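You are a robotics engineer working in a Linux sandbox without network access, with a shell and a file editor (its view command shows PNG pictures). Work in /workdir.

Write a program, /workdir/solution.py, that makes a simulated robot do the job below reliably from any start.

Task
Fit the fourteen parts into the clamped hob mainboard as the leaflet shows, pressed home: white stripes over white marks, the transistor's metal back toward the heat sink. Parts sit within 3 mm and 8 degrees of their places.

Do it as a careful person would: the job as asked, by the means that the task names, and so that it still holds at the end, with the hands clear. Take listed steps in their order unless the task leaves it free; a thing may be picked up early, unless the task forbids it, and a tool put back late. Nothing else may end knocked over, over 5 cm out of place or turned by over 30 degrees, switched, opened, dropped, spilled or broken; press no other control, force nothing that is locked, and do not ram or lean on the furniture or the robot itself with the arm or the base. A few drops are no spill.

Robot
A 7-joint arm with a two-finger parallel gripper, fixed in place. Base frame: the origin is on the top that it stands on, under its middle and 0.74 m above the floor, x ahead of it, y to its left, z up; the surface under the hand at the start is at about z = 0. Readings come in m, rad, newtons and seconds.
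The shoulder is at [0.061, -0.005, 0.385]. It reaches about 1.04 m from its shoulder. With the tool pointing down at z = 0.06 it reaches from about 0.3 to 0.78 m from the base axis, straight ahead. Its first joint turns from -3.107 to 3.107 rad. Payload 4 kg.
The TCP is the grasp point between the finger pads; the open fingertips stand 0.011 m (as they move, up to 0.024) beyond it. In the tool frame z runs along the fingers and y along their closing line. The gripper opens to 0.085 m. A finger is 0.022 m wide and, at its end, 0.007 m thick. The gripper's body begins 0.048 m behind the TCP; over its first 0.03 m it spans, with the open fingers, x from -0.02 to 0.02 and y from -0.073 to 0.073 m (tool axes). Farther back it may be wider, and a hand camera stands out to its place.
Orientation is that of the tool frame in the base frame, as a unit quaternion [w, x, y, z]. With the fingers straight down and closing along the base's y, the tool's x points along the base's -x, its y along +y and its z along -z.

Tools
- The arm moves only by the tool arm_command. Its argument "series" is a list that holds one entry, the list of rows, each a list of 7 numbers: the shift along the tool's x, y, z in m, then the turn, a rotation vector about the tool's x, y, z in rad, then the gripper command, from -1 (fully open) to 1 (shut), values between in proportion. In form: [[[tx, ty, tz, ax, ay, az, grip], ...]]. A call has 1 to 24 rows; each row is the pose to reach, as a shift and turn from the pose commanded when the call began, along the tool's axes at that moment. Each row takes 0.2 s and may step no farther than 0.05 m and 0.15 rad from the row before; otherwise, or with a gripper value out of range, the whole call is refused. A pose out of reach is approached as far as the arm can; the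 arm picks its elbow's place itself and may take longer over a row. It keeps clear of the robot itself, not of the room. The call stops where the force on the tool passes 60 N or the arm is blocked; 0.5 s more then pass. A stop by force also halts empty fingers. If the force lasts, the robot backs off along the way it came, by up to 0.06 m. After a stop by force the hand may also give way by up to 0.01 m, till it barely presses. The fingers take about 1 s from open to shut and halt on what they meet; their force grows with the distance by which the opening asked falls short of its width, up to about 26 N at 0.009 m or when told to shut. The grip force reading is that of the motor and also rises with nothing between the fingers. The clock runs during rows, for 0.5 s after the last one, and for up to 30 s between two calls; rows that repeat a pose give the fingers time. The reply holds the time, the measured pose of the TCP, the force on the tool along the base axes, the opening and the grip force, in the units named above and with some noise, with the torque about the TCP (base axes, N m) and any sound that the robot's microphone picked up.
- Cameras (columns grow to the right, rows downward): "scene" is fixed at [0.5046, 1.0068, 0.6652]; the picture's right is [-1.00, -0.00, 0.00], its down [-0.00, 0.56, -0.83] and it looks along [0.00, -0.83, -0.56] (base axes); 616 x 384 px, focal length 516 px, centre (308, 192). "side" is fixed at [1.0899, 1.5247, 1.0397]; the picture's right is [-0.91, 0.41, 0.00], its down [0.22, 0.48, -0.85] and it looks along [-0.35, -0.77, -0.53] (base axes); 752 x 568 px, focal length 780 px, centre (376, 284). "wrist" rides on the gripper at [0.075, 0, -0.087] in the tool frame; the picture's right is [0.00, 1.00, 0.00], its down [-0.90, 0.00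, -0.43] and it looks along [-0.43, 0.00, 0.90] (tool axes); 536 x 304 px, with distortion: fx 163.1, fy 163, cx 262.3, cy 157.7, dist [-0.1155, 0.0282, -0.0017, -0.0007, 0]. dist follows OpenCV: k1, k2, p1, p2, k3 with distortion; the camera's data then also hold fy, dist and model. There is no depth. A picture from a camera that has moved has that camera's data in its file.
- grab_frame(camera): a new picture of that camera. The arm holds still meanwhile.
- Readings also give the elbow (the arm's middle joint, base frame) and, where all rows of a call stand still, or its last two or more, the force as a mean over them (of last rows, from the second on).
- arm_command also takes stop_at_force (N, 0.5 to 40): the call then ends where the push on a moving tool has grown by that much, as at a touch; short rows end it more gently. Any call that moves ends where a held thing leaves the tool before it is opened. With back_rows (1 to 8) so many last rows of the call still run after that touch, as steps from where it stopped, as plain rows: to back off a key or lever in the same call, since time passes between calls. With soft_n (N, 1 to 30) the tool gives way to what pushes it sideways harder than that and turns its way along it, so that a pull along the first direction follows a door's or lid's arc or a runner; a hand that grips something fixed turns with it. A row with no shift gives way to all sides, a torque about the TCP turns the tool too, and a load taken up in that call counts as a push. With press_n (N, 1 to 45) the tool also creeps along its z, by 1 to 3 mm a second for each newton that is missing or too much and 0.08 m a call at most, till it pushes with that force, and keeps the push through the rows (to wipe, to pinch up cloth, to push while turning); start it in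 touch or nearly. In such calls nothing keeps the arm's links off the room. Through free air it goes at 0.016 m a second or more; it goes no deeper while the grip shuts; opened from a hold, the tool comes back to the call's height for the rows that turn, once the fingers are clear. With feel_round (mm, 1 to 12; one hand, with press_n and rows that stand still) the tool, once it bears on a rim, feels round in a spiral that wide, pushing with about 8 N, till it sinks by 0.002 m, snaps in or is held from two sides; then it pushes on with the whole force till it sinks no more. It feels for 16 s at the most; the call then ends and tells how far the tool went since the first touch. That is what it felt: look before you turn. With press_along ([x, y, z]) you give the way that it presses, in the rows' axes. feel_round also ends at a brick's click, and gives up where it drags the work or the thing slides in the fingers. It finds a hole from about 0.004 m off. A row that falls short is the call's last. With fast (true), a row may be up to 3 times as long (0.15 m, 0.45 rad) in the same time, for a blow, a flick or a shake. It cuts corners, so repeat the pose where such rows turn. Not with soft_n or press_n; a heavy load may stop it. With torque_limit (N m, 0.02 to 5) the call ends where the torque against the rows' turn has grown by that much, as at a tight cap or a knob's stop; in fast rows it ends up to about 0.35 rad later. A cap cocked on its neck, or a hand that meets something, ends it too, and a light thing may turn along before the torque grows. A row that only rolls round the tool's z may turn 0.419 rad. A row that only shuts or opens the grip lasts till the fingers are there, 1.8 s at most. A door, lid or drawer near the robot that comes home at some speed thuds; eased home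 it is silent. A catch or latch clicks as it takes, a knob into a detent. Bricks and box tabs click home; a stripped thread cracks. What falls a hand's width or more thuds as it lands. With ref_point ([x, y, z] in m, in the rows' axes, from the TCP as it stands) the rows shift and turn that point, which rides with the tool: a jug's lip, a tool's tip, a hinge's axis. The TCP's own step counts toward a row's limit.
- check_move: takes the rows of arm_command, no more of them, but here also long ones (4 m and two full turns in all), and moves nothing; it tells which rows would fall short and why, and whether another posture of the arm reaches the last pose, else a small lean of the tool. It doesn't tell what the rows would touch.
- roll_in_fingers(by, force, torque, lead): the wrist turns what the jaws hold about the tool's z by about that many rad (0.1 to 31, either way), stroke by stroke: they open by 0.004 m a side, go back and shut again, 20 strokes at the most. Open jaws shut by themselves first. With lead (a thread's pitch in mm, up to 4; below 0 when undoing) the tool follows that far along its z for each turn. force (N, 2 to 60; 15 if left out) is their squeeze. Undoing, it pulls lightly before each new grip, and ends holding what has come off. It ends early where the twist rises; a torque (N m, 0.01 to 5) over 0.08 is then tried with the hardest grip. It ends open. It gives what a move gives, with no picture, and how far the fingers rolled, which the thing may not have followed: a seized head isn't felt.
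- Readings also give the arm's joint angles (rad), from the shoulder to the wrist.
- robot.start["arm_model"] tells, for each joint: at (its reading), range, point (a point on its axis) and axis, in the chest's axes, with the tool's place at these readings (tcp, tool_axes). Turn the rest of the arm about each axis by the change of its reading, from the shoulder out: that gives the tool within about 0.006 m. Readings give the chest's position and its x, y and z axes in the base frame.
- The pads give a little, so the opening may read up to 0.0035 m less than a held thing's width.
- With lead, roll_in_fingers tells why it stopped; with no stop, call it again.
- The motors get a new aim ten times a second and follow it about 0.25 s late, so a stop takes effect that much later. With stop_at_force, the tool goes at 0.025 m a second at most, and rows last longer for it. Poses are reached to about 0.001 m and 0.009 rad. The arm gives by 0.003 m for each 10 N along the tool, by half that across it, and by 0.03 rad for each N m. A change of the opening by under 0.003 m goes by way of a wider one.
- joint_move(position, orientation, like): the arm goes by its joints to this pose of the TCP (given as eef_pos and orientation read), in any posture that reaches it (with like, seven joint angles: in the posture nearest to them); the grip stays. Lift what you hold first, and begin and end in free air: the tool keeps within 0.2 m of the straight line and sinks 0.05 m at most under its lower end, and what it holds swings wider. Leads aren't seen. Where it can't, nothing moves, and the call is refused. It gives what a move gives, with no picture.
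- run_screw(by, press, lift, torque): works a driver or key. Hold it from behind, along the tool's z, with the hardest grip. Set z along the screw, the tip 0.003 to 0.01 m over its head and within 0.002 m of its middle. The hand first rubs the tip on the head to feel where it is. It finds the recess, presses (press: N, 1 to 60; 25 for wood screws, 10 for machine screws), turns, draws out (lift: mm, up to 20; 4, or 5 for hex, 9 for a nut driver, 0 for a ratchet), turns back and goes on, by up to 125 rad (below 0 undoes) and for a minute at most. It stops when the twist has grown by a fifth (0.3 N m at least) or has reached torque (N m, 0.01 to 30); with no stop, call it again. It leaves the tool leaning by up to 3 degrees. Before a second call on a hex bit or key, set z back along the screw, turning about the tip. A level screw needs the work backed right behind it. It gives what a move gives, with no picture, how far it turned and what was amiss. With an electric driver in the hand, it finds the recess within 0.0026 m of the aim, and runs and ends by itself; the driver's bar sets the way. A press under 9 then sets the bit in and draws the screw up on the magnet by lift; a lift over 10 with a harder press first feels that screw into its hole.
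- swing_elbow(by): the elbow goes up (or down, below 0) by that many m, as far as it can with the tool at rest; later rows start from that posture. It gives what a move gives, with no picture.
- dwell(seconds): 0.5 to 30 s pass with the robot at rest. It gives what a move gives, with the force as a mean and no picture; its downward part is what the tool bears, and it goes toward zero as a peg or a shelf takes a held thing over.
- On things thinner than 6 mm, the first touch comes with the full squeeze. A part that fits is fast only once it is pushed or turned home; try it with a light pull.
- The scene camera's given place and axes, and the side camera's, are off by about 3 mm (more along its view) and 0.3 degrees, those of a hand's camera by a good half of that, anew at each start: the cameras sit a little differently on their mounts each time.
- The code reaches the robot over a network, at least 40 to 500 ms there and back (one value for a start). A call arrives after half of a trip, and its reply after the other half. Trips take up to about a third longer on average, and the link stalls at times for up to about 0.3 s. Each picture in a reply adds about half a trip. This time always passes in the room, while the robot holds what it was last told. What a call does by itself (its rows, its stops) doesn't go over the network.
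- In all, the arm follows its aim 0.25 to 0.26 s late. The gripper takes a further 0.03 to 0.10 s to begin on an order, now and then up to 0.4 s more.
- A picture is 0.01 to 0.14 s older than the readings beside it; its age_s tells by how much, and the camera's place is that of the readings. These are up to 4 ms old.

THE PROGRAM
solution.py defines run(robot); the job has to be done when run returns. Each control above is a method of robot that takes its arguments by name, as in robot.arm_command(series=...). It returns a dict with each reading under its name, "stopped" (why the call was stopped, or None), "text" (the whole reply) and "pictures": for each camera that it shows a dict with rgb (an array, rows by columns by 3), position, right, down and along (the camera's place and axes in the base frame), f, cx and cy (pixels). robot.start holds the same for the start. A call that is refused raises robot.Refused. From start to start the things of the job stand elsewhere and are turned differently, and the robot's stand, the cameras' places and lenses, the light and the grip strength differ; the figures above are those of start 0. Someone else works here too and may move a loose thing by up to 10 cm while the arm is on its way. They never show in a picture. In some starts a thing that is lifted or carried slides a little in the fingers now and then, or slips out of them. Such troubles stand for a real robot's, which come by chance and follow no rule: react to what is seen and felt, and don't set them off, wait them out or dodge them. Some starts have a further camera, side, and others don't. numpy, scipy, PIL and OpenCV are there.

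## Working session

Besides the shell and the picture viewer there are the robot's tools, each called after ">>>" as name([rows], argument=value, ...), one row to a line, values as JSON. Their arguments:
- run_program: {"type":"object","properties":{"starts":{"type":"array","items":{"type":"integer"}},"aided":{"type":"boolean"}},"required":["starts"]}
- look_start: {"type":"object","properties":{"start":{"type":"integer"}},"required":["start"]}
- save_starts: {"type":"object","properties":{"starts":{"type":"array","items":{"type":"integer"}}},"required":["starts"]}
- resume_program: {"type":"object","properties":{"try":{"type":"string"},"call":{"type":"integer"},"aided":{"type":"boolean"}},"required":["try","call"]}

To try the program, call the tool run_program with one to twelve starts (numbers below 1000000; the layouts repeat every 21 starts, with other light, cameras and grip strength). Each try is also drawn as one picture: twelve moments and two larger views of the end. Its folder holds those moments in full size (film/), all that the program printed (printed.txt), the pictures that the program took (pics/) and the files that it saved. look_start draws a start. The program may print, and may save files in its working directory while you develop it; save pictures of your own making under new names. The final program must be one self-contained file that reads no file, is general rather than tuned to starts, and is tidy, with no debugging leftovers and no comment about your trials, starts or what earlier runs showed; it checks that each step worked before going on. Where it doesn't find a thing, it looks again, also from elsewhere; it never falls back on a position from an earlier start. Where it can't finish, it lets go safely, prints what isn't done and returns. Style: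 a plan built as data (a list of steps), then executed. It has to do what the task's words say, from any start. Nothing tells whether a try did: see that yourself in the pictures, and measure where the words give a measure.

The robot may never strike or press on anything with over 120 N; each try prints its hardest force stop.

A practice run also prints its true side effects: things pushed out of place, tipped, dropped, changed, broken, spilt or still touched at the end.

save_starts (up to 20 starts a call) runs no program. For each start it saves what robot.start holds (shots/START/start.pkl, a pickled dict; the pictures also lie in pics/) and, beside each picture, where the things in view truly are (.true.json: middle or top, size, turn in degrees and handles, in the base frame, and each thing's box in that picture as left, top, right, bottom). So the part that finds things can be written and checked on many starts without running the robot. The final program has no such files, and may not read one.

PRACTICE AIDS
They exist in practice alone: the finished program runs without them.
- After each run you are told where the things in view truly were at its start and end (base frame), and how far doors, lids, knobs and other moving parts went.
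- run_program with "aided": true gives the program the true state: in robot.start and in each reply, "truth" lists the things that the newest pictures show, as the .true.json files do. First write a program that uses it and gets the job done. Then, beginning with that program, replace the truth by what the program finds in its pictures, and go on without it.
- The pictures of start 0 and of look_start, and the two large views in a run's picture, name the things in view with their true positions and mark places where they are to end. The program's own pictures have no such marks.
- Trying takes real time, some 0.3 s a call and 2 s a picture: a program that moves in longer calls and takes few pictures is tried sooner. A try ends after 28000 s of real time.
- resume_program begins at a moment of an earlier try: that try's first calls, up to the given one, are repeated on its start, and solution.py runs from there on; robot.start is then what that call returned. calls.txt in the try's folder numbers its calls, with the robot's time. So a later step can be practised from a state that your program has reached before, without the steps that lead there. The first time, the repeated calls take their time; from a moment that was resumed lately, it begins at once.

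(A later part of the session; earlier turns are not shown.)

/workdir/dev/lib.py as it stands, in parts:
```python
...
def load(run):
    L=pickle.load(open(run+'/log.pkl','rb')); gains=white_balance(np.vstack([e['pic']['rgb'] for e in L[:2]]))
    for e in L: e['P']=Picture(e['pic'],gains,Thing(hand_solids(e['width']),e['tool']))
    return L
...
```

```bash
cd /workdir && cat dev/v.sh && for s in 0 2 8; do echo "=== $s"; grep -E "move|touch|firm|pressed|slide|top |inhand|TROUBLE" runs/014_start$s/debug.txt | cut -c1-190 | head -120; done | head -230
```

```text
#!/bin/bash
# compact view of a run's debug file: v.sh RUN FROM TO [extra grep -v]
awk -v a=$2 -v b=$3 '{n=substr($1,2)+0; if(n>=a&&n<=b)print}' /workdir/runs/$1/debug.txt | grep -v "travel\|   ->\| spot \|grasp\| map \|${4:-zzzz}" | sed -E 's/stopped in row [0-9]+: the force on the tool changed.*/touch/; s/; the commanded pose is now the measured one//; s/([0-9]\.[0-9]{3})[0-9]+/\1/g; s/ None $//; s/, /,/g; s/  +/ /g; s/-?0\.0([],])/0\1/g; s/\.0([],])/\1/g; s/STOP stopped in row . it sank and bears.*/sank/' | grep -v "=====\| sank\|it sank" | cut -c1-170
=== 0
#56 move heat sink plug_in 11.0 3.6 0.028 0.004 [[-0.0, -1.0, -0.0], [0.5, 0.0, -0.9]] at [-56.0, 42.0, 36.0] up [0.0, 0.0, 1.0] yaw 180
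#66 inhand heat sink [-0.   0.1 -3.2] dyaw 0 tilt 0 toolz [ 0.   0.5 -0.9] match None
#68 touch [-0.2  1.  10. ] True
#70 firm [-0.1  0.5  2.9] 
#85 move transistor set_down 5.4 2.5 0.016 0.008 [[1.0, 0.0, 0.0], [0.0, 0.5, -0.9]] at [-230.0, 68.4, 14.2] up [0.0, -0.53, 0.85] yaw 180
#110 move transistor plug_in 11.7 3.3 0.016 0.004 [[-1.0, -0.0, -0.0], [0.0, 0.1, -1.0]] at [-82.0, 23.0, 30.5] up [0.0, 0.0, 1.0] yaw 0
#121 inhand transistor [ 0.1  0.5 -1.1] dyaw 2 tilt 2 toolz [-0.  -0.1 -1. ] match None
#124 touch [-0.9  1.   7. ] True
#126 firm [ 0.1 -0.6  0.9] 
#141 move rectifier plug_in 10.6 2.8 0.03 0.004 [[1.0, 0.0, 0.0], [0.0, -0.3, -1.0]] at [-36.0, 23.0, 30.0] up [0.0, 0.0, 1.0] yaw 0
#151 inhand rectifier [0.6 0.1 0.1] dyaw 0 tilt 1 toolz [-0.  -0.3 -1. ] match 0.6307335
#154 touch [-0.7 -0.6  6.8] True
#156 firm [-0.1 -0.7  0. ] 
#170 move black capacitor set_down 9.3 4.0 0.036000000000000004 0.004 [[1.0, 0.0, 0.0], [0.0, -1.0, -0.0]] at [-15.0, -165.0, 8.5] up [0.0, 1.0, 0.0] yaw -14
#192 move black capacitor plug_in 10.0 3.5 0.036000000000000004 0.004 [[-1.0, -0.0, -0.0], [0.0, -0.6, -0.8]] at [80.0, 42.0, 34.0] up [0.0, 0.0, 1.0] yaw 0
#204 inhand black capacitor [ 0.   0.1 -0.1] dyaw 0 tilt 0 toolz [-0.   0.6 -0.8] match 0.91351837
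#207 touch [-0.1 -0.   5.3] True
#208 firm [ 0.7 -0.3  0.3] 
#224 move ring choke plug_in 9.4 2.8 0.033 0.004 [[1.0, 0.0, 0.0], [0.0, 0.6, -0.8]] at [24.0, 42.0, 38.0] up [0.0, 0.0, 1.0] yaw 0
#236 inhand ring choke [ 0.5 -0.   0.8] dyaw 0 tilt 1 toolz [ 0.   0.6 -0.8] match 0.06949175
#239 touch [-1.   0.1  4.7] True
#241 firm [-0.9  0.2 -0.3] 
#255 move transformer plug_in 12.7 4.2 0.019 0.004 [[-0.0, -1.0, -0.0], [0.0, 0.0, -1.0]] at [78.0, 0.0, 30.5] up [0.0, 0.0, 1.0] yaw 0
#266 inhand transformer [-0.4  0.5  0.5] dyaw 0 tilt 0 toolz [ 0.  0. -1.] match None
#269 touch [-0.2 -0.8  7.3] True
#270 firm [ 0.  -0.9  0.3] 
#285 move grey capacitor plug_in 9.8 3.4 0.032 0.004 [[1.0, 0.0, 0.0], [0.0, -0.7, -0.7]] at [20.0, 0.0, 35.0] up [0.0, 0.0, 1.0] yaw 0
#298 inhand grey capacitor [ 0.1 -2.4 -0.9] dyaw 0 tilt 4 toolz [ 0.  -0.7 -0.7] match -0.3155132
#301 touch [1.4 0.3 7.1] True
#303 firm [-0.4  2.7  1.6] 
#319 move control card plug_in 12.2 4.0 0.04 0.004 [[1.0, 0.0, 0.0], [0.0, -0.3, -1.0]] at [-58.0, -6.0, 34.0] up [0.0, 0.0, 1.0] yaw 0
#330 inhand control card [ 0.1  0.4 -0. ] dyaw 0 tilt 0 toolz [-0.  -0.3 -1. ] match None
#333 touch [ 1.  -0.   7.3] True
#334 firm [-0.5  0.2 -0.2] 
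#350 move relay plug_in 9.6 3.0 0.019 0.004 [[-1.0, -0.0, -0.0], [0.0, -0.6, -0.8]] at [4.0, -42.0, 28.0] up [0.0, 0.0, 1.0] yaw 180
#363 inhand relay [ 0.2 -0.  -0.6] dyaw 0 tilt 0 toolz [-0.   0.6 -0.8] match 0.99071926
#366 touch [-0.7 -0.1  7.4] True
#367 firm [-0.4 -0.2  0.7] 
#382 move yellow capacitor set_down 9.0 4.0 0.027 0.004 [[1.0, 0.0, 0.0], [0.0, -1.0, -0.0]] at [-15.0, -165.0, 6.5] up [0.0, 1.0, 0.0] yaw -44
#406 move yellow capacitor plug_in 9.4 2.7 0.027 0.004 [[-1.0, -0.0, -0.0], [0.0, -0.6, -0.8]] at [-34.0, -42.0, 31.0] up [0.0, 0.0, 1.0] yaw 180
#420 inhand yellow capacitor [ 0.2  0.4 -0.1] dyaw 0 tilt 0 toolz [-0.   0.6 -0.8] match 0.4342869
#423 touch [-0.8 -0.   4.7] True
#424 firm [-0.3  0.1 -0.6] 
#438 move fuse clip_in 12.6 4.1 0.0063 0.004 [[0.0, -1.0, 0.0], [0.0, 0.0, -1.0]] at [-82.0, -42.0, 33.3] up [0.0, 0.0, 1.0] yaw 180
#461 top touch [-0.2 -0.9  5.4] True 0
#462 top press 10 [0.8 0.1 1.7] [-1.93 -0.77  7.67] True
#478 move buzzer set_down 5.6 2.3 0.016 0.004 [[1.0, 0.0, 0.0], [0.0, -0.8, -0.6]] at [195.0, 75.0, 8.0] up [0.0, 1.0, 0.0] yaw -104
#504 move buzzer plug_in 7.8 1.2 0.016 0.004 [[-1.0, 0.1, 0.0], [-0.0, -0.6, -0.8]] at [93.0, -42.0, 27.0] up [0.0, 0.0, 1.0] yaw 0
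#516 inhand buzzer [0.4 0.1 0.5] dyaw -3 tilt 0 toolz [-0.   0.6 -0.8] match 0.6463471
#519 touch [ 0.1 -0.2  7.6] True
#522 pressed [ 0.  -0.1  5.3] [-0.4 -0.4  7.2] 0.12 False
#525   slide [-0.1 -0.1  5.3] [-2.5 -0.3  2.4] 0.15
#526   slide [ 0.  -0.1  5.3] [-3.2  0.1  2.6] 0.18
#527   slide [ 0.1 -0.1  5.3] [-2.8 -0.4  2.1] 0.17
#528   slide [ 0.  -0.2  5.4] [-0.5 -0.   2.5] 0.08
#529   slide [ 0.  -0.2  5.3] [2.4 0.7 1.8] 0.01
#530   slide [ 0.  -0.2  5.3] [3.1 0.3 1.8] 0.01
#539 top touch [-0.4  0.1  4.6] True 0
#540 top press 10 [ 0.2  0.2 -0.3] [-0.49 -0.08  6.68] True
#551 move purple can set_down 8.2 4.1 0.012382280148500808 0.004 [[-1.0, -0.3, 0.0], [0.3, -1.0, -0.0]] at [-15.0, -135.0, 5.9] up [-0.25, 0.97, 0.0] yaw -60
#574 move purple can plug_in 7.7 1.4 0.012382280148500808 0.004 [[-1.0, -0.2, 0.0], [0.1, -0.6, -0.8]] at [64.0, -42.0, 30.6] up [0.0, 0.0, 1.0] yaw 0
#587 inhand purple can [ 0.3 -0.3  0.3] dyaw 13 tilt 0 toolz [-0.   0.6 -0.8] match 0.28062195
#590 touch [-1.2 -0.2  7.4] True
#595 pressed [-1.  -0.3  5.7] [-1.7  1.2  8.5] -0.03 False
#599   slide [-1.  -0.2  5.8] [-0.5  0.   2.1] -0.04
#600   slide [-1.  -0.3  5.7] [-2.7  1.1  3. ] -0.02
#601   slide [-1.  -0.3  5.7] [-4.2  0.6  2.9] 0.06
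#602   slide [-1.  -0.3  5.7] [-3.4  1.1  2.7] 0.01
#603   slide [-1.  -0.3  5.7] [-1.3 -0.1  2.2] -0.04
#604   slide [-1.  -0.3  5.7] [-0.8  0.5  2.8] -0.01
#605   slide [-1.  -0.3  5.8] [ 2.3 -0.2  2.4] -0.12
#606   slide [-1.  -0.3  5.7] [3.9 0.1 2.8] -0.15
#615 top touch [0.5 0.4 5.1] True 0
#616 top press 10 [ 0.5  1.  -0.4] [-0.44  0.61  6.2 ] True
#628 move blue can set_down 8.4 4.1 0.015330442088620048 0.004 [[1.0, -0.2, 0.0], [0.2, 1.0, -0.0]] at [195.0, 75.0, 7.4] up [-0.24, -0.97, 0.0] yaw -58
#649 move blue can plug_in 8.3 1.6 0.015330442088620048 0.004 [[1.0, -0.2, 0.0], [0.1, 0.6, -0.8]] at [36.0, -42.0, 32.6] up [0.0, 0.0, 1.0] yaw 0
#664 inhand blue can [ 0.3  0.7 -1.4] dyaw -13 tilt 0 toolz [-0.   0.6 -0.8] match 0.31656376
#667 touch [ 0.1 -0.9  7.2] True
#670 pressed [ 0.3 -0.7  6.7] [ 1.2 -0.3  8.2] 0.03 False
#672   slide [ 0.3 -0.7  7. ] [-0.6  1.4  3.1] 0.03
#673   slide [ 0.7 -0.6  7.1] [-2.5  1.2  2.6] 0.05
#674   slide [ 3.8 -1.7  7.2] [-0.6  0.5  2.8] 0.01
#675   slide [ 3.2 -1.2  7.1] [ 0.9 -0.7  2.6] -0.02
#676   slide [ 2.  -0.6  7.2] [ 0.8 -0.3  2.8] -0.05
#677   slide [ 1.2 -0.4  7.3] [ 0.7 -1.2  2.3] 0.0
#678   slide [ 0.5 -0.4  6.9] [ 2.2 -2.2  1.6] -0.04
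#683 pressed [ 0.2 -0.6  6.6] [-0.   0.5  7.8] 0.01 False
#688   slide [ 1.1 -0.5  7.2] [-2.2 -1.1  2.3] 0.06
#689   slide [ 1.2 -0.4  7.2] [-2.9 -0.8  2.9] 0.05
#690   slide [3.1 0.9 7.3] [ 0.1 -0.6  2.9] -0.02
#691   slide [ 0.9 -0.2  7.2] [ 0.6 -0.2  2.4] -0.01
#692   slide [ 0.7 -0.1  7.1] [ 1.7 -1.4  2.6] -0.04
#693   slide [-1.1 -0.4  7. ] [ 2.  -1.7  2.4] 0.0
#694   slide [-1.3  0.   7. ] [ 1.6 -2.9  2.8] 0.0
#695   slide [-1.4  0.7  6.9] [ 0.3 -3.2  2.5] 0.02
#698 pressed [-1.5  0.7  6.5] [-0.2  0.4  8.1] 0.02 False
#703   slide [-0.9  0.7  6.8] [-2.3  1.3  2.6] 0.05
#704   slide [-0.5  0.7  7. ] [-2.4  1.1  2.8] 0.01
#705   slide [0.8 1.1 6.9] [-2.4  2.3  2.5] 0.03
#706   slide [0.9 1.  6.9] [-2.2  2.3  2.4] 0.02
#707   slide [ 1.3 -0.5  7. ] [-1.6  3.4  2.4] 0.03
#711 pressed [ 1.1 -0.2  6.7] [ 0.7 -0.   8.4] 0.06 False
#716   slide [ 1.1 -0.2  7. ] [-1.2 -0.6  2. ] -0.01
#717   slide [ 1.2 -0.2  7.1] [-2.7  0.5  2.3] -0.02
#718   slide [ 1.3 -0.3  7. ] [-2.  -0.1  2.4] 0.0
#719   slide [ 1.3 -0.3  7.1] [-0.6  0.1  2.9] 0.02
#720   slide [ 1.2 -0.3  7. ] [ 1.5 -1.3  2.4] -0.02
#721   slide [ 0.1 -0.1  7.4] [ 2.5 -1.2  2.6] 0.08
#722   slide [ 0.  -0.   7.3] [ 3.8 -1.1  3.1] 0.05
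#733 top touch [-0.2 -0.9  4.9] True 0
#734 top press 10 [ 0.9 -1.1 -0.3] [-0.67 -0.47  6.96] True
=== 2
#60 move heat sink plug_in 12.3 4.3 0.028 0.004 [[0.0, 1.0, 0.0], [0.0, 0.0, -1.0]] at [-56.0, 42.0, 36.0] up [0.0, 0.0, 1.0] yaw 0
#69 inhand heat sink [-0.4  0.3 -0.1] dyaw 0 tilt 1 toolz [ 0. -0. -1.] match None
#72 touch [ 0.1 -0.5  6.3] True
#73 firm [ 0.3 -0.4  1.3] 
#86 move transistor plug_in 11.5 3.5 0.016 0.004 [[1.0, 0.0, 0.0], [0.0, 0.0, -1.0]] at [-82.0, 23.0, 30.5] up [0.0, 0.0, 1.0] yaw 0
#99 inhand transistor [-0.2  0.   0.1] dyaw -1 tilt 1 toolz [ 0. -0. -1.] match 0.05357154
#102 touch [0.4 0.4 7.3] True
#104 firm [ 0.3  0.4 -0.1] 
#119 move rectifier plug_in 11.0 3.5 0.03 0.004 [[1.0, 0.0, 0.0], [0.0, 0.0, -1.0]] at [-36.0, 23.0, 30.0] up [0.0, 0.0, 1.0] yaw 0
#131 inhand rectifier [-0.  -0.6  0.2] dyaw 0 tilt 0 toolz [-0. -0. -1.] match 0.39945546
#134 touch [-0.1  0.3  5.7] True
#136 firm [ 0.5  0.4 -0.2] 
#148 move black capacitor set_down 9.1 4.0 0.036000000000000004 0.004 [[1.0, 0.0, 0.0], [0.0, -1.0, -0.0]] at [285.0, 105.0, 8.5] up [0.0, 1.0, 0.0] yaw -89
#171 move black capacitor plug_in 9.5 3.5 0.036000000000000004 0.004 [[-1.0, -0.0, -0.0], [0.0, -0.6, -0.8]] at [80.0, 42.0, 34.0] up [0.0, 0.0, 1.0] yaw 0
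#184 inhand black capacitor [-0.2 -0.2 -0.4] dyaw 0 tilt 1 toolz [ 0.   0.6 -0.8] match 0.9022901
#187 touch [-0.  -0.4  5. ] True
#188 firm [-0.3 -0.5 -0.2] 
#202 move ring choke plug_in 9.0 2.8 0.033 0.004 [[1.0, 0.0, 0.0], [0.0, 0.6, -0.8]] at [24.0, 42.0, 38.0] up [0.0, 0.0, 1.0] yaw 180
#216 inhand ring choke [ 0.2  0.2 -1.5] dyaw 0 tilt 1 toolz [ 0.   0.6 -0.8] match 0.0014347237
#219 touch [0.6 0.2 7.2] True
#221 firm [0.1 0.2 1.6] 
#234 move transformer plug_in 11.7 4.1 0.021 0.004 [[1.0, 0.0, 0.0], [0.0, 0.3, -1.0]] at [78.0, -0.0, 30.5] up [0.0, 0.0, 1.0] yaw 180
#245 inhand transformer [ 0.2 -0.1 -0.7] dyaw 0 tilt 0 toolz [-0.   0.3 -1. ] match None
#248 touch [-0.5 -0.4  6.7] True
#250 firm [-0.2 -0.3  0. ] 
#265 move grey capacitor plug_in 9.2 3.4 0.032 0.004 [[1.0, 0.0, 0.0], [0.0, -0.7, -0.7]] at [20.0, -0.0, 35.0] up [0.0, 0.0, 1.0] yaw 0
#278 inhand grey capacitor [-0.5  0.1  0.7] dyaw 0 tilt 1 toolz [-0.  -0.7 -0.7] match -0.63095677
#281 touch [-0.1  0.2  4.8] True
#282 firm [0.3 0.3 0.4] 
#298 move control card plug_in 12.1 4.0 0.04 0.004 [[1.0, 0.0, 0.0], [0.0, -0.3, -1.0]] at [-58.0, -6.0, 34.0] up [0.0, 0.0, 1.0] yaw 0
#308 inhand control card [-0.4  0.2  0.8] dyaw 0 tilt 1 toolz [ 0.  -0.2 -1. ] match None
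#311 touch [-0.1 -0.   7.2] True
#313 firm [ 0.2  0.4 -0.3] 
#327 move relay set_down 6.3 2.8 0.019 0.004 [[-1.0, -0.0, -0.0], [0.0, 0.7, -0.8]] at [285.0, 105.0, 8.0] up [0.0, -1.0, 0.0] yaw 90
#352 move relay plug_in 11.4 3.8 0.019 0.004 [[1.0, 0.0, 0.0], [0.0, -0.3, -1.0]] at [4.0, -42.0, 28.0] up [0.0, 0.0, 1.0] yaw 0
#357 TROUBLE the fingers met something
#364 TROUBLE it is not where it seemed to be
#382 move relay plug_in 11.4 3.8 0.019 0.004 [[-1.0, -0.0, -0.0], [0.0, 0.3, -1.0]] at [4.0, -42.0, 28.0] up [0.0, 0.0, 1.0] yaw 180
#387 TROUBLE the fingers met something
#395 move relay plug_in 11.1 3.8 0.019 0.004 [[1.0, 0.0, 0.0], [0.0, 0.3, -1.0]] at [4.0, -42.0, 28.0] up [0.0, 0.0, 1.0] yaw 180
#401 TROUBLE the fingers met something
#408 move relay plug_in 11.1 3.8 0.019 0.004 [[-1.0, -0.0, -0.0], [0.0, -0.3, -1.0]] at [4.0, -42.0, 28.0] up [0.0, 0.0, 1.0] yaw 0
#413 TROUBLE the fingers met something
#421 move relay plug_in 11.0 4.0 0.016 0.004 [[0.0, 1.0, 0.0], [0.3, 0.0, -1.0]] at [4.0, -42.0, 28.0] up [0.0, 0.0, 1.0] yaw 0
#427 TROUBLE the fingers met something
#434 move relay plug_in 11.0 4.0 0.016 0.004 [[-0.0, -1.0, -0.0], [-0.3, 0.0, -1.0]] at [4.0, -42.0, 28.0] up [0.0, 0.0, 1.0] yaw 180
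#440 TROUBLE the fingers met something
#449 move relay plug_in 11.0 4.0 0.016 0.004 [[0.0, 1.0, 0.0], [-0.3, 0.0, -1.0]] at [4.0, -42.0, 28.0] up [0.0, 0.0, 1.0] yaw 180
#454 TROUBLE the fingers met something
#461 move relay plug_in 11.0 4.0 0.016 0.004 [[-0.0, -1.0, -0.0], [0.3, 0.0, -1.0]] at [4.0, -42.0, 28.0] up [0.0, 0.0, 1.0] yaw 0
#468 TROUBLE the fingers met something
#476 move relay plug_in 9.3 3.5 0.019 0.004 [[1.0, 0.0, 0.0], [0.0, 0.7, -0.7]] at [4.0, -42.0, 28.0] up [0.0, 0.0, 1.0] yaw 180
#482 TROUBLE the fingers met something
#490 move relay plug_in 9.3 3.5 0.019 0.004 [[-1.0, -0.0, -0.0], [0.0, -0.7, -0.7]] at [4.0, -42.0, 28.0] up [0.0, 0.0, 1.0] yaw 0
#496 TROUBLE the fingers met something
#506 move yellow capacitor set_down 8.9 4.0 0.027 0.004 [[-1.0, -0.0, -0.0], [0.0, -1.0, -0.0]] at [-285.0, 135.0, 6.5] up [0.0, 1.0, 0.0] yaw -59
#527 move yellow capacitor plug_in 9.1 2.7 0.027 0.004 [[1.0, 0.0, 0.0], [0.0, -0.7, -0.7]] at [-34.0, -42.0, 31.0] up [0.0, 0.0, 1.0] yaw 0
#538 inhand yellow capacitor [-0.4 -0.1 -0.3] dyaw -1 tilt 1 toolz [-0.  -0.7 -0.7] match -0.12867412
#541 touch [-0.3  0.3  6.3] True
#543 firm [1.1 0.2 0.5] 
#557 move fuse clip_in 10.5 3.1 0.0063 0.004 [[0.0, -1.0, 0.0], [0.0, 0.0, -1.0]] at [-82.0, -42.0, 33.3] up [0.0, 0.0, 1.0] yaw 0
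#578 top touch [ 0.4 -0.9  5.3] True 8
#579 top press 10 [ 0.7 -1.4  1. ] [-0.55 -0.23  7.28] True
#593 move buzzer set_down 5.6 2.3 0.016 0.004 [[0.5, 0.9, 0.0], [0.6, -0.3, -0.7]] at [195.0, 105.0, 7.9] up [-0.87, 0.5, 0.0] yaw -89
#618 move buzzer plug_in 7.4 1.2 0.016 0.004 [[-1.0, -0.3, 0.0], [0.2, -0.6, -0.8]] at [93.0, -42.0, 27.0] up [0.0, 0.0, 1.0] yaw 0
#629 inhand buzzer [0.7 0.1 0.5] dyaw 15 tilt 3 toolz [-0.   0.6 -0.8] match 0.64419425
#632 touch [-0.9 -0.8  5.8] True
#635 pressed [-0.8 -0.7  5.3] [-0.4 -0.4  7.8] 0.03 False
#638   slide [-0.7 -0.7  5.5] [-0.1  0.3  3. ] 0.01
#639   slide [ 0.2 -0.8  5.6] [-0.7 -0.9  2.3] -0.01
#640   slide [ 1.9 -0.4  5.8] [-0.8 -0.3  2.2] 0.0
#641   slide [ 1.3 -0.6  5.7] [0.8 0.5 2.4] 0.0
#642   slide [ 0.4 -0.9  5.6] [ 1.3 -0.6  2.8] 0.02
#643   slide [-0.4  0.9  5.1] [-0.   0.1  2. ] 0.03
#644   slide [-0.4  0.9  5.2] [-1.7 -1.5  2.3] 0.03
#645   slide [-0.4  0.9  5.1] [-0.6 -3.2  2.7] 0.07
#648 pressed [-0.6  0.9  4.7] [ 0.3 -0.5  7.4] -0.03 False
#653   slide [-0.6  0.9  5. ] [-1.1  0.9  2.9] 0.0
#654   slide [0.2 0.6 5.4] [-2.6 -0.8  1.8] 0.04
#655   slide [0.3 0.6 5.3] [-0.9  0.4  2.9] 0.08
#656   slide [-0.4  0.9  5.1] [ 0.5 -0.5  2.4] -0.01
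#657   slide [-1.6  1.   5.3] [1.7 1.5 2.8] -0.05
#658   slide [-2.1  1.2  5.1] [2.5 1.1 2.7] -0.09
#659   slide [-2.4  1.2  5.1] [3.  1.2 2.5] -0.04
#668 top touch [-0.2 -0.2  0.3] False 16
#669 TROUBLE it did not snap home
#678 move buzzer set_down 6.9 3.4 0.016 0.004 [[-1.0, -0.2, 0.0], [0.2, -0.9, -0.3]] at [15.0, 135.0, 7.9] up [-0.24, 0.97, 0.0] yaw 73
#700 move buzzer plug_in 7.4 1.2 0.016 0.004 [[1.0, -0.0, 0.0], [0.0, 0.6, -0.8]] at [93.0, -42.0, 27.0] up [0.0, 0.0, 1.0] yaw 180
#713 inhand buzzer [0.5 0.1 0.4] dyaw 0 tilt 0 toolz [-0.   0.6 -0.8] match 0.62500566
#716 touch [-0.1 -0.2  4.9] True
#720 pressed [-0.4 -0.4  0.1] [ 0.3 -0.5  5.4] 0.0 True
#734 move purple can set_down 8.1 4.1 0.012382280148500808 0.004 [[1.0, 0.3, -0.0], [0.3, -1.0, -0.0]] at [-225.0, 135.0, 5.9] up [-0.26, 0.97, 0.0] yaw -75
#755 move purple can plug_in 7.6 1.4 0.012382280148500808 0.004 [[-1.0, -0.3, 0.0], [0.2, -0.6, -0.8]] at [64.0, -42.0, 30.6] up [0.0, 0.0, 1.0] yaw 0
#767 inhand purple can [-0.   0.  -0.7] dyaw 14 tilt 1 toolz [ 0.   0.6 -0.8] match 0.18259405
#770 touch [-0.5  0.6  8.3] True
#772 pressed [-0.6  0.9  8.3] [-0.   1.1  8.3] -0.05 False
#774   slide [-0.6  0.9  8.3] [-2.6 -0.2  2.8] 0.04
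#775   slide [2.4 0.4 8.3] [-3.4 -0.1  1.9] 0.01
#776   slide [0.8 1.1 6.5] [-0.1 -0.   1.7] -0.01
#786 top touch [-0.6  1.2  5.5] True 16
#787 top press 10 [-1.5 -0.4  2.7] [-0.77  0.37  7.41] False
#788 top press 14 [-2.3 -2.5 -0.2] [-0.95 -0.75  8.68] True
#795 move blue can set_down 4.1 2.9 0.031100000000000003 0.004 [[0.0, 0.0, 1.0], [0.9, 0.4, 0.0]] at [-255.0, 135.0, 7.5] up [-1.0, 0.0, 0.0] yaw 0
#819 move blue can plug_in 8.7 2.5 0.015330442088620048 0.004 [[0.1, 1.0, -0.0], [0.7, -0.1, -0.7]] at [36.0, -42.0, 32.6] up [0.0, 0.0, 1.0] yaw 0
#834 inhand blue can [ 0.5 -0.2  0.1] dyaw -5 tilt 0 toolz [-0.  -0.7 -0.7] match -0.26274914
#837 touch [0.2 0.4 7.8] True
#839 firm [-0.5  1.4 -0.5] 
=== 8
#62 move heat sink plug_in 12.8 4.3 0.028 0.004 [[0.0, 1.0, 0.0], [0.0, 0.0, -1.0]] at [-56.0, 42.0, 36.0] up [0.0, 0.0, 1.0] yaw 0
#72 inhand heat sink [-0.2  0.7 -0.3] dyaw 0 tilt 1 toolz [-0. -0. -1.] match None
#75 touch [ 0.4 -0.4  7.1] True
#77 firm [0.5 0.1 0. ] 
#93 move transistor plug_in 11.0 2.8 0.016 0.004 [[1.0, 0.0, 0.0], [0.0, 0.3, -1.0]] at [-82.0, 23.0, 30.5] up [0.0, 0.0, 1.0] yaw 0
#105 inhand transistor [0.2 0.5 0.7] dyaw 0 tilt 0 toolz [ 0.   0.2 -1. ] match 0.40814435
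#108 touch [-0.3  0.4  7.4] True
#109 firm [-0.4  0.5 -0. ] 
#123 move rectifier plug_in 10.0 2.8 0.03 0.004 [[1.0, 0.0, 0.0], [0.0, -0.3, -1.0]] at [-36.0, 23.0, 30.0] up [0.0, 0.0, 1.0] yaw 0
```

```bash
cd /workdir && cat src/c_arm.py
```

```text
# ---------------------------------------------------------------- the arm

STROKE = 0.085
LOOK_OPENING = 0.02
STIFFNESS = 2300
DOWNWARD = np.diag([1.0, -1.0, -1.0])


def fingertip(width):
    """How far the fingertips stand beyond the TCP at this opening."""
    link = 0.05715
    return 0.011 + link * (np.sqrt(1 - (width / 2 / link - 0.1045) ** 2) - 0.769)


def grip_for(opening):
    return float(np.clip(1 - 2 * opening / STROKE, -1, 1))


class Kinematics:
    def __init__(self, start):
        model, chest = start['arm_model'], np.array(start['chest position'])
        self.zero, self.limits = np.array(model['at']), np.array(model['range'])
        self.points = np.array(model['point']) + chest
        self.axes = np.array([unit(axis) for axis in model['axis']])
        self.tool = frame(Rotation.from_matrix(np.array(model['tool_axes']).T).as_matrix(), model['tcp'] + chest)
        self.skew = np.array([np.cross(np.eye(3), axis) for axis in self.axes])
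        tool, points, _ = self.forward(np.zeros(7))
        self.shoulder = np.array([*points[0, :2], points[1, 2]])
        self.upper, self.lower, self.hand = np.diff([*points[[1, 3, 5], 2], tool[2, 3]])

    def forward(self, joints):
        delta = (np.asarray(joints) - self.zero)[:, None, None]
        turns = np.eye(3) + np.sin(delta) * self.skew + (1 - np.cos(delta)) * self.skew @ self.skew
        R, t, points, axes = np.eye(3), np.zeros(3), np.empty((7, 3)), np.empty((7, 3))
        for i in range(7):
            points[i], axes[i] = R @ self.points[i] + t, R @ self.axes[i]
            R = R @ turns[i]
            t = points[i] - R @ self.points[i]
        return frame(R, t) @ self.tool, points, axes

    def margin(self, joints):
        return np.minimum(joints - self.limits[:, 0], self.limits[:, 1] - joints).min(-1)

    def postures(self, T):
        """Postures with the elbow up that put the tool at T, as (ease, joints), the easiest first."""
        reach = T[:3, 3] - self.hand * T[:3, 2] - self.shoulder
        length = np.linalg.norm(reach)
        if not 0.262 < length < self.upper + self.lower - 0.012 or np.hypot(*reach[:2]) < 0.15:
            return []
        ahead = reach / length
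        up = unit(Z - ahead * ahead[2])
        cosine = (self.upper ** 2 + length ** 2 - self.lower ** 2) / (2 * self.upper * length)
        found = []
        for swivel in (0, 0.35, -0.35, 0.7, -0.7):
            arm = cosine * ahead + np.sqrt(1 - cosine ** 2) * turn(swivel * ahead) @ up
            forearm = (reach - self.upper * arm) / self.lower
            j1, j2 = np.arctan2(arm[1], arm[0]), np.arccos(arm[2])
            R = turn(j1 * Z) @ turn(j2 * Y)
            x, y, z = R.T @ forearm
            j3, j4 = -np.arctan2(y, x), np.arccos(np.clip(z, -1, 1))
            W = (R @ turn(-j3 * Z) @ turn(j4 * Y)).T @ T[:3, :3] @ np.diag([-1, -1, 1])
            for side in (1, -1):
                j5, j6 = -np.arctan2(side * W[1, 2], side * W[0, 2]), side * np.arccos(np.clip(W[2, 2], -1, 1))
                j7 = -np.arctan2(side * W[2, 1], -side * W[2, 0])
                joints = np.array([j1, j2, j3, j4, j5, j6, j7])
                room = self.margin(joints)
                if room > 0.08 and abs(j5) < 2.1:
                    found.append((min(room, 0.5) - 0.3 * abs(swivel) - 0.03 * abs(j5), joints))
        return sorted(found, key=lambda item: -item[0])

    def track(self, joints, poses):
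        """The posture in which the least joint motion through these poses ends, or None if it meets a limit."""
        for T in poses:
            for _ in range(6):
                tool, points, axes = self.forward(joints)
                miss = np.r_[T[:3, 3] - tool[:3, 3], 0.3 * cv2.Rodrigues(T[:3, :3] @ tool[:3, :3].T)[0].ravel()]
                if np.linalg.norm(miss) < 2 * MM:
                    break
                jacobian = np.vstack([np.cross(axes, tool[:3, 3] - points).T, 0.3 * axes.T])
                step = jacobian.T @ np.linalg.solve(jacobian @ jacobian.T + 1e-4 * np.eye(6), miss)
                joints = joints + step * min(1, 0.25 / np.abs(step).max())
            if self.margin(joints) < 0.04 or np.linalg.norm(miss) > 5 * MM or points[3, 2] < 0.36:
                return None
        return joints

    def ease(self, T):
        found = self.postures(T)
        return found[0][0] if found else -np.inf

    def bearing(self, T):
        """A pose as azimuth, radius, height, lean and roll about the arm's column."""
        x, y = T[:2, 3] - self.shoulder[:2]
        azimuth = np.arctan2(y, x)
        R = turn(-azimuth * Z) @ T[:3, :3]
        lean = swing(-Z, R[:, 2])
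        level = lean.T @ R
        return np.array([azimuth, np.hypot(x, y), T[2, 3], *turn_vector(lean)[:2], np.arctan2(level[1, 0], level[0, 0])])

    def pose(self, bearing):
        azimuth, radius, height, lean_x, lean_y, roll = bearing
        R = turn(azimuth * Z) @ turn([lean_x, lean_y, 0]) @ turn(roll * Z) @ DOWNWARD
        return frame(R, [*(self.shoulder[:2] + radius * np.array([np.cos(azimuth), np.sin(azimuth)])), height])


class Arm:
    def __init__(self, robot):
        self.robot, self.kinematics, self.grip, self.snapped = robot, Kinematics(robot.start), -1.0, False
        self.read(robot.start)
        self.aim = self.pose

    def read(self, reply):
        w, x, y, z = reply['orientation']
        self.pose = frame(Rotation.from_quat([x, y, z, w]).as_matrix(), reply['eef_pos'])
        self.joints, self.force = np.array(reply['joint angles']), np.array(reply.get('mean force', reply['force']))
        self.width, self.stopped, self.reply = reply['width'], reply['stopped'], reply
        heard = str(reply.get('heard'))
        self.snapped = (self.snapped or 'snap' in heard) and heard.rfind('pop') <= heard.rfind('snap')

    def rows(self, poses, grips):
        steps = [inverse(self.aim) @ T for T in poses]
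        return [[*map(float, S[:3, 3]), *map(float, turn_vector(S[:3, :3])), float(g)] for S, g in zip(steps, grips)]

    def follow(self, poses, grips=None, **options):
        """Run the tool through these poses; tells whether it got to the last one."""
        grips = [self.grip] * len(poses) if grips is None else grips
        for i in range(0, len(poses), 22):
            batch, width = poses[i:i + 22], self.width
            self.read(self.robot.arm_command(series=[self.rows(batch, grips[i:i + 22])], **options))
            self.aim, self.grip = batch[-1], grips[i + len(batch) - 1]
            short = 'out of reach' in self.reply['text']
            if self.stopped or short or 'press_n' in options:
                self.aim = self.pose
            if 'left the tool' in str(self.stopped) and (self.grip < 1 or abs(self.width - width) < 2 * MM):
                k = i + int(np.argmin([np.dot(gap(T, self.pose), (1, 0.2)) for T in batch]))
                onto = self.line(self.aim, poses[k])
                return self.follow(onto + poses[k + 1:], [grips[k]] * len(onto) + grips[k + 1:], **options)
            if self.stopped or short:
                return False
        return True

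    def line(self, start, end, step=0.045, angle=0.13):
        distance, turning = gap(start, end)
        count = max(1, int(np.ceil(max(distance / step, turning / angle))))
        return [between(start, end, (k + 1) / count) for k in range(count)]

    def move(self, T, step=0.045, rest=1, **options):
        return self.follow(self.line(self.aim, T, step) + [T] * rest, **options)

    def open_to(self, width, wait=0):
        self.follow([self.aim] * (1 + wait), [grip_for(width)] * (1 + wait))

    def rest(self):
        """Wait until the tool has caught up with its aim; tells whether it is about there."""
        for _ in range(3):
            before = self.pose
            if gap(before, self.aim)[0] > 1.8 * MM:
                self.follow([self.aim])
            if gap(before, self.pose)[0] < 0.5 * MM:
                break
        away = gap(self.pose, self.aim)[0]
        self.aim = self.pose if away > 2.5 * MM else self.aim
        return away < 0.015

    def rise(self, height):
        """Go straight up, also past a stop."""
        goal = shifted(self.aim, Z * height)
        if height > 0 and not self.move(goal, step=0.008 if height < 0.07 else 0.03, rest=0):
            self.move(shifted(self.aim, Z * max(goal[2, 3] - self.aim[2, 3], 0)), step=0.008, rest=0)

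    def ease_off(self, push=0.0):
        """Give way to the forces on the tool, but for this push downward."""
        for _ in range(4):
            excess = self.force - push * Z
            if np.abs(excess).max() < 0.9:
                break
            self.move(shifted(self.aim, excess * (np.abs(excess) > 0.7) / STIFFNESS), rest=2)

    def press(self, force, rows=7, shift=0 * Z, **options):
        """Push straight down, moving sideways by this shift; tells whether something has snapped home."""
        self.follow([shifted(self.aim, shift)] * rows, press_n=force, press_along=(-self.aim[2, :3]).tolist(), **options)
        return self.snapped

    def miss(self, T, point):
        return apply(T, point) - apply(self.pose, point)

    def steer(self, T, point, **options):
        """Move so that this point of the tool comes to where it is at T; a slight turn is left as it is."""
        twist = turn_vector(T[:3, :3] @ self.pose[:3, :3].T)
        aim = turned(self.aim, twist * (np.linalg.norm(twist) > 0.016), apply(self.aim, point))
        return self.move(shifted(aim, self.miss(T, point)), **options)

    def jump(self, T, joints):
        x, y, z, w = map(float, Rotation.from_matrix(T[:3, :3]).as_quat())
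        try:
            self.read(self.robot.joint_move(position=T[:3, 3].tolist(), orientation=[w, x, y, z], like=joints.tolist()))
        except self.robot.Refused:
            return False
        self.aim = self.pose
        return not self.stopped
```

```bash
cd /workdir && cat > /tmp/z.py <<'EOF'
import pickle,sys
import numpy as np
LOG,NOTES=pickle.load(open(f'/workdir/runs/{sys.argv[1]}/log.pkl','rb'))
seq={}
for i,(n,k,r) in enumerate(LOG):
    for t in r.get('truth',[]):
        c=tuple(t['centre'])+(t['tilt'],t['yaw'])
        s=seq.setdefault(t['name'],[])
        if not s or s[-1][1]!=c: s.append((i,c))
for n in sys.argv[2:]:
    for name in seq:
        if n in name: print(name,seq[name][-8:])
for i,(n,k,r) in enumerate(LOG):
    if r.get('truth'): print(r['truth'][0]); break
EOF
python3 /tmp/z.py 014_start2 card 'blue can' rectifier choke transistor; python3 /tmp/z.py 014_start8 relay grey black; python3 /tmp/z.py 014_start6 choke transformer
```

```text
control card [(309, (0.189, -0.275, 0.04, 0, 180.0)), (310, (0.189, -0.275, 0.039, 2, 180.0)), (311, (0.189, -0.275, 0.036, 2, 180.0)), (312, (0.188, -0.276, 0.031, 1, 180.0)), (313, (0.188, -0.276, 0.035, 2, 180.0)), (314, (0.188, -0.276, 0.035, 1, 180.0)), (542, (0.188, -0.277, 0.035, 3, 180.0)), (543, (0.188, -0.277, 0.035, 2, 180.0))]
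blue can capacitor [(833, (0.094, -0.24, 0.045, 0, 175.0)), (835, (0.095, -0.24, 0.039, 0, 175.0)), (836, (0.095, -0.24, 0.037, 0, 175.0)), (837, (0.095, -0.24, 0.035, 1, 175.0)), (838, (0.095, -0.24, 0.03, 4, 179.0)), (839, (0.095, -0.24, 0.034, 4, 179.0)), (841, (0.095, -0.24, 0.034, 4, 178.0)), (843, (0.095, -0.24, 0.034, 4, 180.0))]
rectifier module [(128, (0.167, -0.304, 0.077, 0, 180.0)), (131, (0.166, -0.305, 0.076, 0, 180.0)), (132, (0.167, -0.305, 0.036, 0, 180.0)), (133, (0.167, -0.305, 0.033, 0, 180.0)), (134, (0.167, -0.305, 0.032, 0, 180.0)), (135, (0.166, -0.305, 0.027, 0, 180.0)), (136, (0.166, -0.305, 0.03, 0, 180.0)), (137, (0.166, -0.305, 0.031, 0, 180.0))]
ring choke [(212, (0.2, -0.386, 0.084, 34, 173.0)), (213, (0.107, -0.324, 0.054, 1, -180.0)), (216, (0.106, -0.324, 0.054, 1, 180.0)), (217, (0.106, -0.323, 0.041, 2, -180.0)), (218, (0.107, -0.323, 0.041, 2, -180.0)), (219, (0.106, -0.324, 0.04, 1, -180.0)), (220, (0.106, -0.324, 0.035, 1, 180.0)), (221, (0.106, -0.324, 0.037, 1, 180.0))]
power transistor [(95, (0.447, -0.277, 0.054, 1, -180.0)), (96, (0.211, -0.304, 0.072, 1, 179.0)), (99, (0.213, -0.305, 0.072, 1, 179.0)), (100, (0.213, -0.306, 0.038, 1, 179.0)), (101, (0.212, -0.305, 0.035, 1, 179.0)), (102, (0.212, -0.305, 0.031, 1, 179.0)), (103, (0.212, -0.305, 0.028, 1, 180.0)), (104, (0.212, -0.305, 0.03, 1, 180.0))]
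{'name': 'heat sink', 'centre': [0.495, -0.086, 0.019], 'size': [0.08, 0.028, 0.038], 'yaw': 102.0, 'tilt': 0, 'foot_top_z': [0.0, 0.038]}
white relay [(402, (0.434, 0.096, 0.077, 0, 45.0)), (403, (0.434, 0.096, 0.042, 0, 45.0)), (405, (0.435, 0.096, 0.042, 0, 45.0)), (406, (0.435, 0.097, 0.033, 0, 45.0)), (407, (0.434, 0.098, 0.031, 0, 45.0)), (409, (0.436, 0.097, 0.025, 2, 45.0)), (410, (0.435, 0.097, 0.029, 2, 45.0)), (443, (0.435, 0.096, 0.029, 4, 45.0))]
grey film capacitor [(341, (0.458, 0.096, 0.08, 22, -134.0)), (342, (0.451, 0.055, 0.047, 1, -135.0)), (345, (0.454, 0.055, 0.048, 1, -135.0)), (346, (0.454, 0.054, 0.041, 1, -135.0)), (347, (0.455, 0.056, 0.038, 1, -135.0)), (348, (0.454, 0.056, 0.037, 0, -135.0)), (349, (0.454, 0.055, 0.032, 0, -135.0)), (350, (0.454, 0.055, 0.036, 0, -135.0))]
black film capacitor [(189, (0.435, 0.029, 0.082, 24, -134.0)), (190, (0.441, -0.018, 0.047, 0, -134.0)), (192, (0.44, -0.017, 0.047, 0, -134.0)), (193, (0.44, -0.017, 0.039, 0, -134.0)), (194, (0.441, -0.017, 0.038, 0, -134.0)), (195, (0.441, -0.017, 0.034, 0, -135.0)), (196, (0.441, -0.017, 0.031, 0, -135.0)), (197, (0.441, -0.017, 0.033, 0, -135.0))]
{'name': 'heat sink', 'centre': [0.6, 0.414, 0.019], 'size': [0.08, 0.028, 0.038], 'yaw': -48.0, 'tilt': 0, 'foot_top_z': [0.0, 0.038]}
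ring choke [(368, (0.206, -0.373, 0.05, 5, -175.0)), (370, (0.207, -0.376, 0.05, 5, -175.0)), (371, (0.206, -0.376, 0.042, 7, -176.0)), (372, (0.206, -0.376, 0.041, 6, -179.0)), (373, (0.206, -0.376, 0.038, 6, -179.0)), (374, (0.206, -0.375, 0.036, 4, -180.0)), (375, (0.205, -0.376, 0.039, 4, -180.0)), (378, (0.205, -0.376, 0.039, 4, 180.0))]
small transformer [(396, (0.489, -0.07, 0.043, 0, 108.0)), (397, (0.152, -0.332, 0.044, 0, 0.0)), (399, (0.153, -0.332, 0.044, 0, 0.0)), (400, (0.151, -0.333, 0.037, 0, 0.0)), (401, (0.152, -0.332, 0.035, 0, 0.0)), (402, (0.152, -0.332, 0.029, 0, 0.0)), (403, (0.152, -0.332, 0.028, 0, 0.0)), (404, (0.152, -0.332, 0.031, 0, 0.0))]
{'name': 'heat sink', 'centre': [0.501, -0.447, 0.019], 'size': [0.08, 0.028, 0.038], 'yaw': 15.0, 'tilt': 0, 'foot_top_z': [0.0, 0.038]}
```

View /workdir/runs/014_start2/film.png

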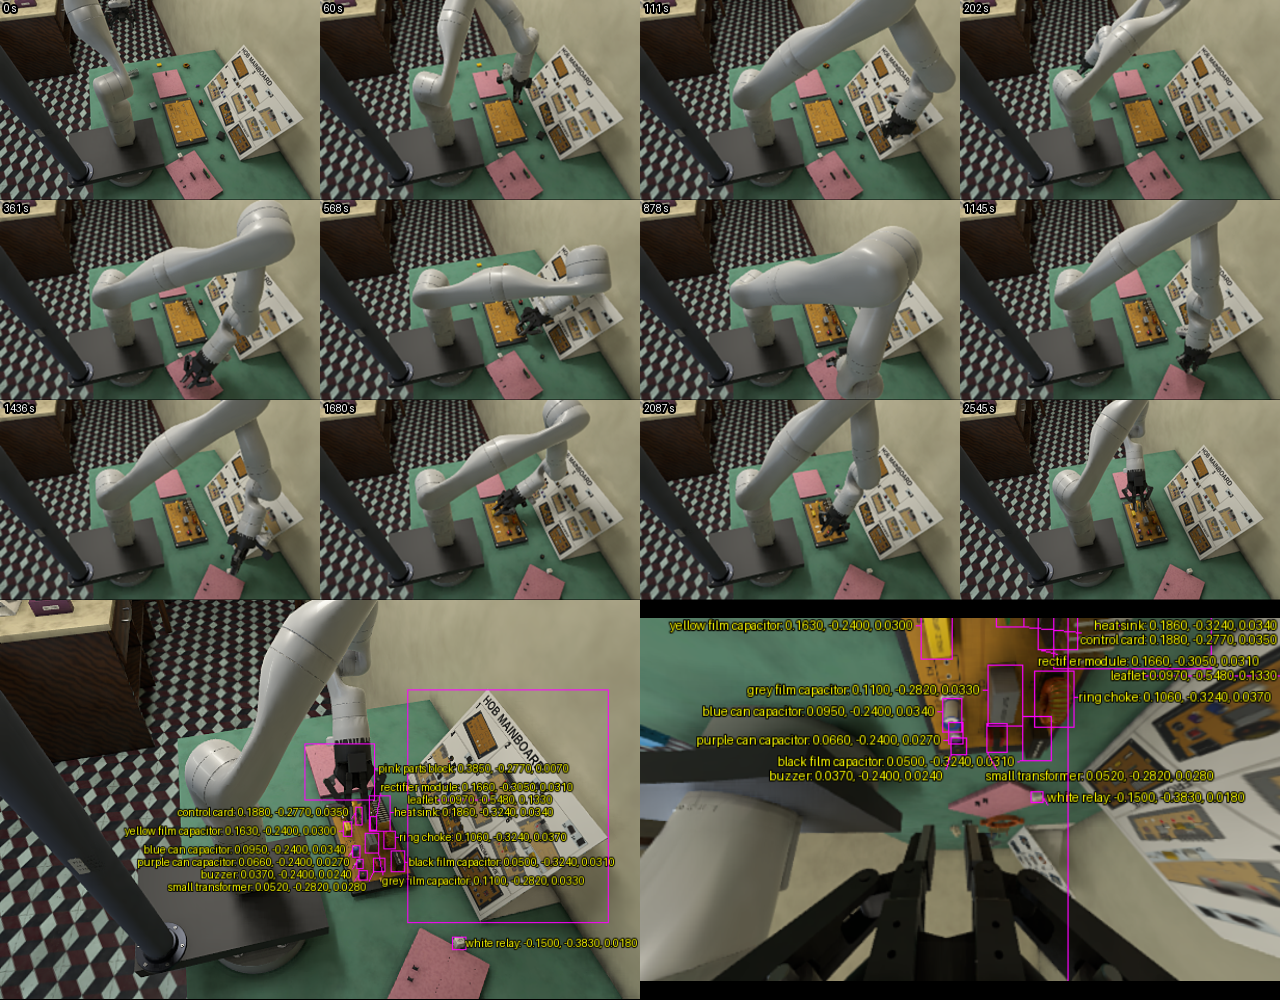

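```bash
cd /workdir && cat > /tmp/r.py <<'EOF'
import pickle,sys
import numpy as np
np.set_printoptions(precision=4,suppress=True,linewidth=200)
LOG,NOTES=pickle.load(open(f'/workdir/runs/{sys.argv[1]}/log.pkl','rb'))
for i in range(int(sys.argv[2]),int(sys.argv[3])+1):
    n,k,r=LOG[i]
    t=[x for x in r.get('truth',[]) if sys.argv[4] in x['name']]
    o={a:b for a,b in k.items() if a not in('series','press_along')}
    print(i,n,len(k['series'][0]) if 'series' in k else '',np.array(k['series'][0][-1])*[1000,1000,1000,1,1,1,1] if 'series' in k else '',o,np.array(r.get('eef_pos',[0]))*1000,r.get('force'),r.get('mean force'),r.get('width'),r.get('heard'),str(r.get('stopped'))[:50],[(x['centre'],x['tilt'],x['yaw']) for x in t])
EOF
python3 /tmp/r.py 014_start2 309 316 card; python3 /tmp/r.py 014_start2 835 842 'blue can';  python3 /tmp/r.py 014_start8 405 413 'relay'
```

```text
309 arm_command 3 [2.1449 0.4148 6.9746 0.     0.     0.     1.    ] {'stop_at_force': 3} [ 188.4 -276.8   55.4] [0.1, 0.6, -0.1] None 0.0402 None None [([0.189, -0.275, 0.04], 0, 180.0)]
310 arm_command 15 [2.536  0.     9.6731 0.     0.     0.     1.    ] {'stop_at_force': 2.5} [ 188.5 -277.5   53.3] [0.6, -0.8, -0.8] None 0.0402 None stopped in row 4: the force on the tool changed by [([0.189, -0.275, 0.039], 2, 180.0)]
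311 arm_command 7 [0. 0. 0. 0. 0. 0. 1.] {'press_n': 9} [ 188.9 -277.7   50.6] [0.0, -0.2, 8.0] [0.24, -0.71, 6.73] 0.0402 None None [([0.189, -0.275, 0.036], 2, 180.0)]
312 arm_command 3 [0. 0. 0. 0. 0. 0. 1.] {'press_n': 12, 'feel_round': 4} [ 188.1 -278.1   45.8] [-0.3, 0.0, 0.7] [-0.21, 0.24, 8.1] 0.0402 snap stopped in row 3: it sank and bears again, or is h [([0.188, -0.276, 0.031], 1, 180.0)]
313 arm_command 3 [-0.8938 -0.0094 -3.4064  0.      0.      0.      1.    ] {} [ 188.2 -277.8   49.5] [0.0, 0.4, -1.6] [-0.09, -0.22, -4.27] 0.0402 None None [([0.188, -0.276, 0.035], 2, 180.0)]
314 arm_command 3 [0.4712 0.005  1.7957 0.     0.     0.     1.    ] {} [ 188.2 -277.9   49.5] [-0.4, 0.7, 5.2] [-0.49, 0.34, 4.5] 0.0402 None None [([0.188, -0.276, 0.035], 1, 180.0)]
315 arm_command 3 [-0.4965 -0.0052 -1.8925  0.      0.      0.      1.    ] {} [ 188.2 -277.9   49.5] [-0.6, 0.6, 1.2] [-0.31, 0.07, 0.16] 0.0402 None None [([0.188, -0.276, 0.035], 1, 180.0)]
316 arm_command 1 [ 0.      0.      0.      0.      0.      0.     -0.0635] {} [ 188.  -277.9   49.8] [-0.3, -0.2, 0.5] [0.03, -0.07, -0.35] 0.0446 None None [([0.188, -0.276, 0.035], 1, 180.0)]
835 arm_command 3 [4.6537 0.0832 4.4214 0.     0.     0.     1.    ] {'stop_at_force': 3} [ 112.5 -241.1   57. ] [1.0, 0.4, 0.5] None 0.0147 None None [([0.095, -0.24, 0.039], 0, 175.0)]
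836 arm_command 15 [7.112  0.     7.0299 0.     0.     0.     1.    ] {'stop_at_force': 2.5} [ 112.9 -241.5   55.3] [0.2, 0.3, 0.2] None 0.0147 None stopped in row 5: the force on the tool changed by [([0.095, -0.24, 0.037], 0, 175.0)]
837 arm_command 7 [0. 0. 0. 0. 0. 0. 1.] {'press_n': 9} [ 112.8 -241.4   53. ] [1.3, 0.4, 10.7] [0.78, 0.49, 7.38] 0.0147 None None [([0.095, -0.24, 0.035], 1, 175.0)]
838 arm_command 3 [0. 0. 0. 0. 0. 0. 1.] {'press_n': 12, 'feel_round': 4} [ 113.9 -241.3   47. ] [-0.9, -1.8, -0.4] [0.21, -0.95, 7.77] 0.0153 snap stopped in row 3: it sank and bears again, or is h [([0.095, -0.24, 0.03], 4, 179.0)]
839 arm_command 3 [-2.3756  0.4154 -2.4015  0.      0.      0.      1.    ] {} [ 114.2 -241.8   50.8] [-0.5, -0.2, -0.7] [-1.11, -0.28, -2.47] 0.0153 None None [([0.095, -0.24, 0.034], 4, 179.0)]
840 arm_command 3 [0.4294 0.0525 1.095  0.     0.     0.     1.    ] {} [ 114.2 -241.8   50.8] [0.9, 0.3, 3.4] [0.6, 0.13, 2.45] 0.0153 None None [([0.095, -0.24, 0.034], 4, 179.0)]
841 arm_command 3 [-0.7594  0.0016 -0.747   0.      0.      0.      1.    ] {} [ 114.  -242.1   51. ] [2.7, 2.6, -2.5] [1.77, 1.41, -2.18] 0.0153 None None [([0.095, -0.24, 0.034], 4, 178.0)]
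842 arm_command 3 [ 1.1631 -0.6967  0.1677  0.      0.      0.      1.    ] {} [ 114.2 -242.    50.9] [0.6, 0.9, 2.7] [1.01, 0.99, 2.31] 0.0153 None None [([0.095, -0.24, 0.034], 4, 178.0)]
405 arm_command 2 [ 0.1839 -1.1802  0.1549  0.      0.      0.      1.    ] {'stop_at_force': 3} [423.4 107.7  63.6] [0.8, 0.2, -0.7] None 0.0189 None None [([0.435, 0.096, 0.042], 0, 45.0)]
406 arm_command 4 [-5.4233  0.0216  6.2606  0.      0.      0.      1.    ] {'stop_at_force': 3} [423.1 108.1  54.8] [0.3, -0.9, -1.1] None 0.0189 None None [([0.435, 0.097, 0.033], 0, 45.0)]
407 arm_command 15 [-6.4428  0.      7.6479  0.      0.      0.      1.    ] {'stop_at_force': 2.5} [422.5 109.2  52.7] [-0.4, -0.8, 1.0] None 0.0189 None stopped in row 7: the force on the tool changed by [([0.434, 0.098, 0.031], 0, 45.0)]
408 arm_command 7 [0. 0. 0. 0. 0. 0. 1.] {'press_n': 9} [422.5 109.2  52.2] [-1.5, 0.5, 8.8] [-1.35, 0.5, 8.11] 0.0189 None None [([0.434, 0.098, 0.031], 0, 45.0)]
409 arm_command 3 [0. 0. 0. 0. 0. 0. 1.] {'press_n': 12, 'feel_round': 4} [423.8 108.5  46.6] [0.5, 0.5, 1.4] [-1.16, -0.2, 8.37] 0.0189 snap stopped in row 3: it sank and bears again, or is h [([0.436, 0.097, 0.025], 2, 45.0)]
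410 arm_command 3 [ 2.0923  0.355  -2.999   0.      0.      0.      1.    ] {} [423.5 108.3  50.3] [0.0, 0.2, -3.1] [-0.16, 0.11, -3.98] 0.0189 None None [([0.435, 0.097, 0.029], 2, 45.0)]
411 arm_command 3 [-1.1241  0.0004  1.3156  0.      0.      0.      1.    ] {} [423.4 108.4  50.2] [-1.5, 0.0, 2.7] [-0.94, 0.58, 2.59] 0.0189 None None [([0.435, 0.097, 0.029], 2, 45.0)]
412 arm_command 3 [ 0.5113  0.2881 -1.0443  0.      0.      0.      1.    ] {} [423.4 108.3  50.2] [2.5, 0.7, 0.2] [2.21, 0.58, -0.11] 0.0189 None None [([0.435, 0.097, 0.029], 2, 45.0)]
413 arm_command 3 [ 0.5176 -0.6779  0.4425  0.      0.      0.      1.    ] {} [423.5 108.5  50.2] [-0.2, -3.1, 0.1] [0.13, -1.83, 0.61] 0.0189 None None [([0.435, 0.097, 0.029], 2, 45.0)]
```

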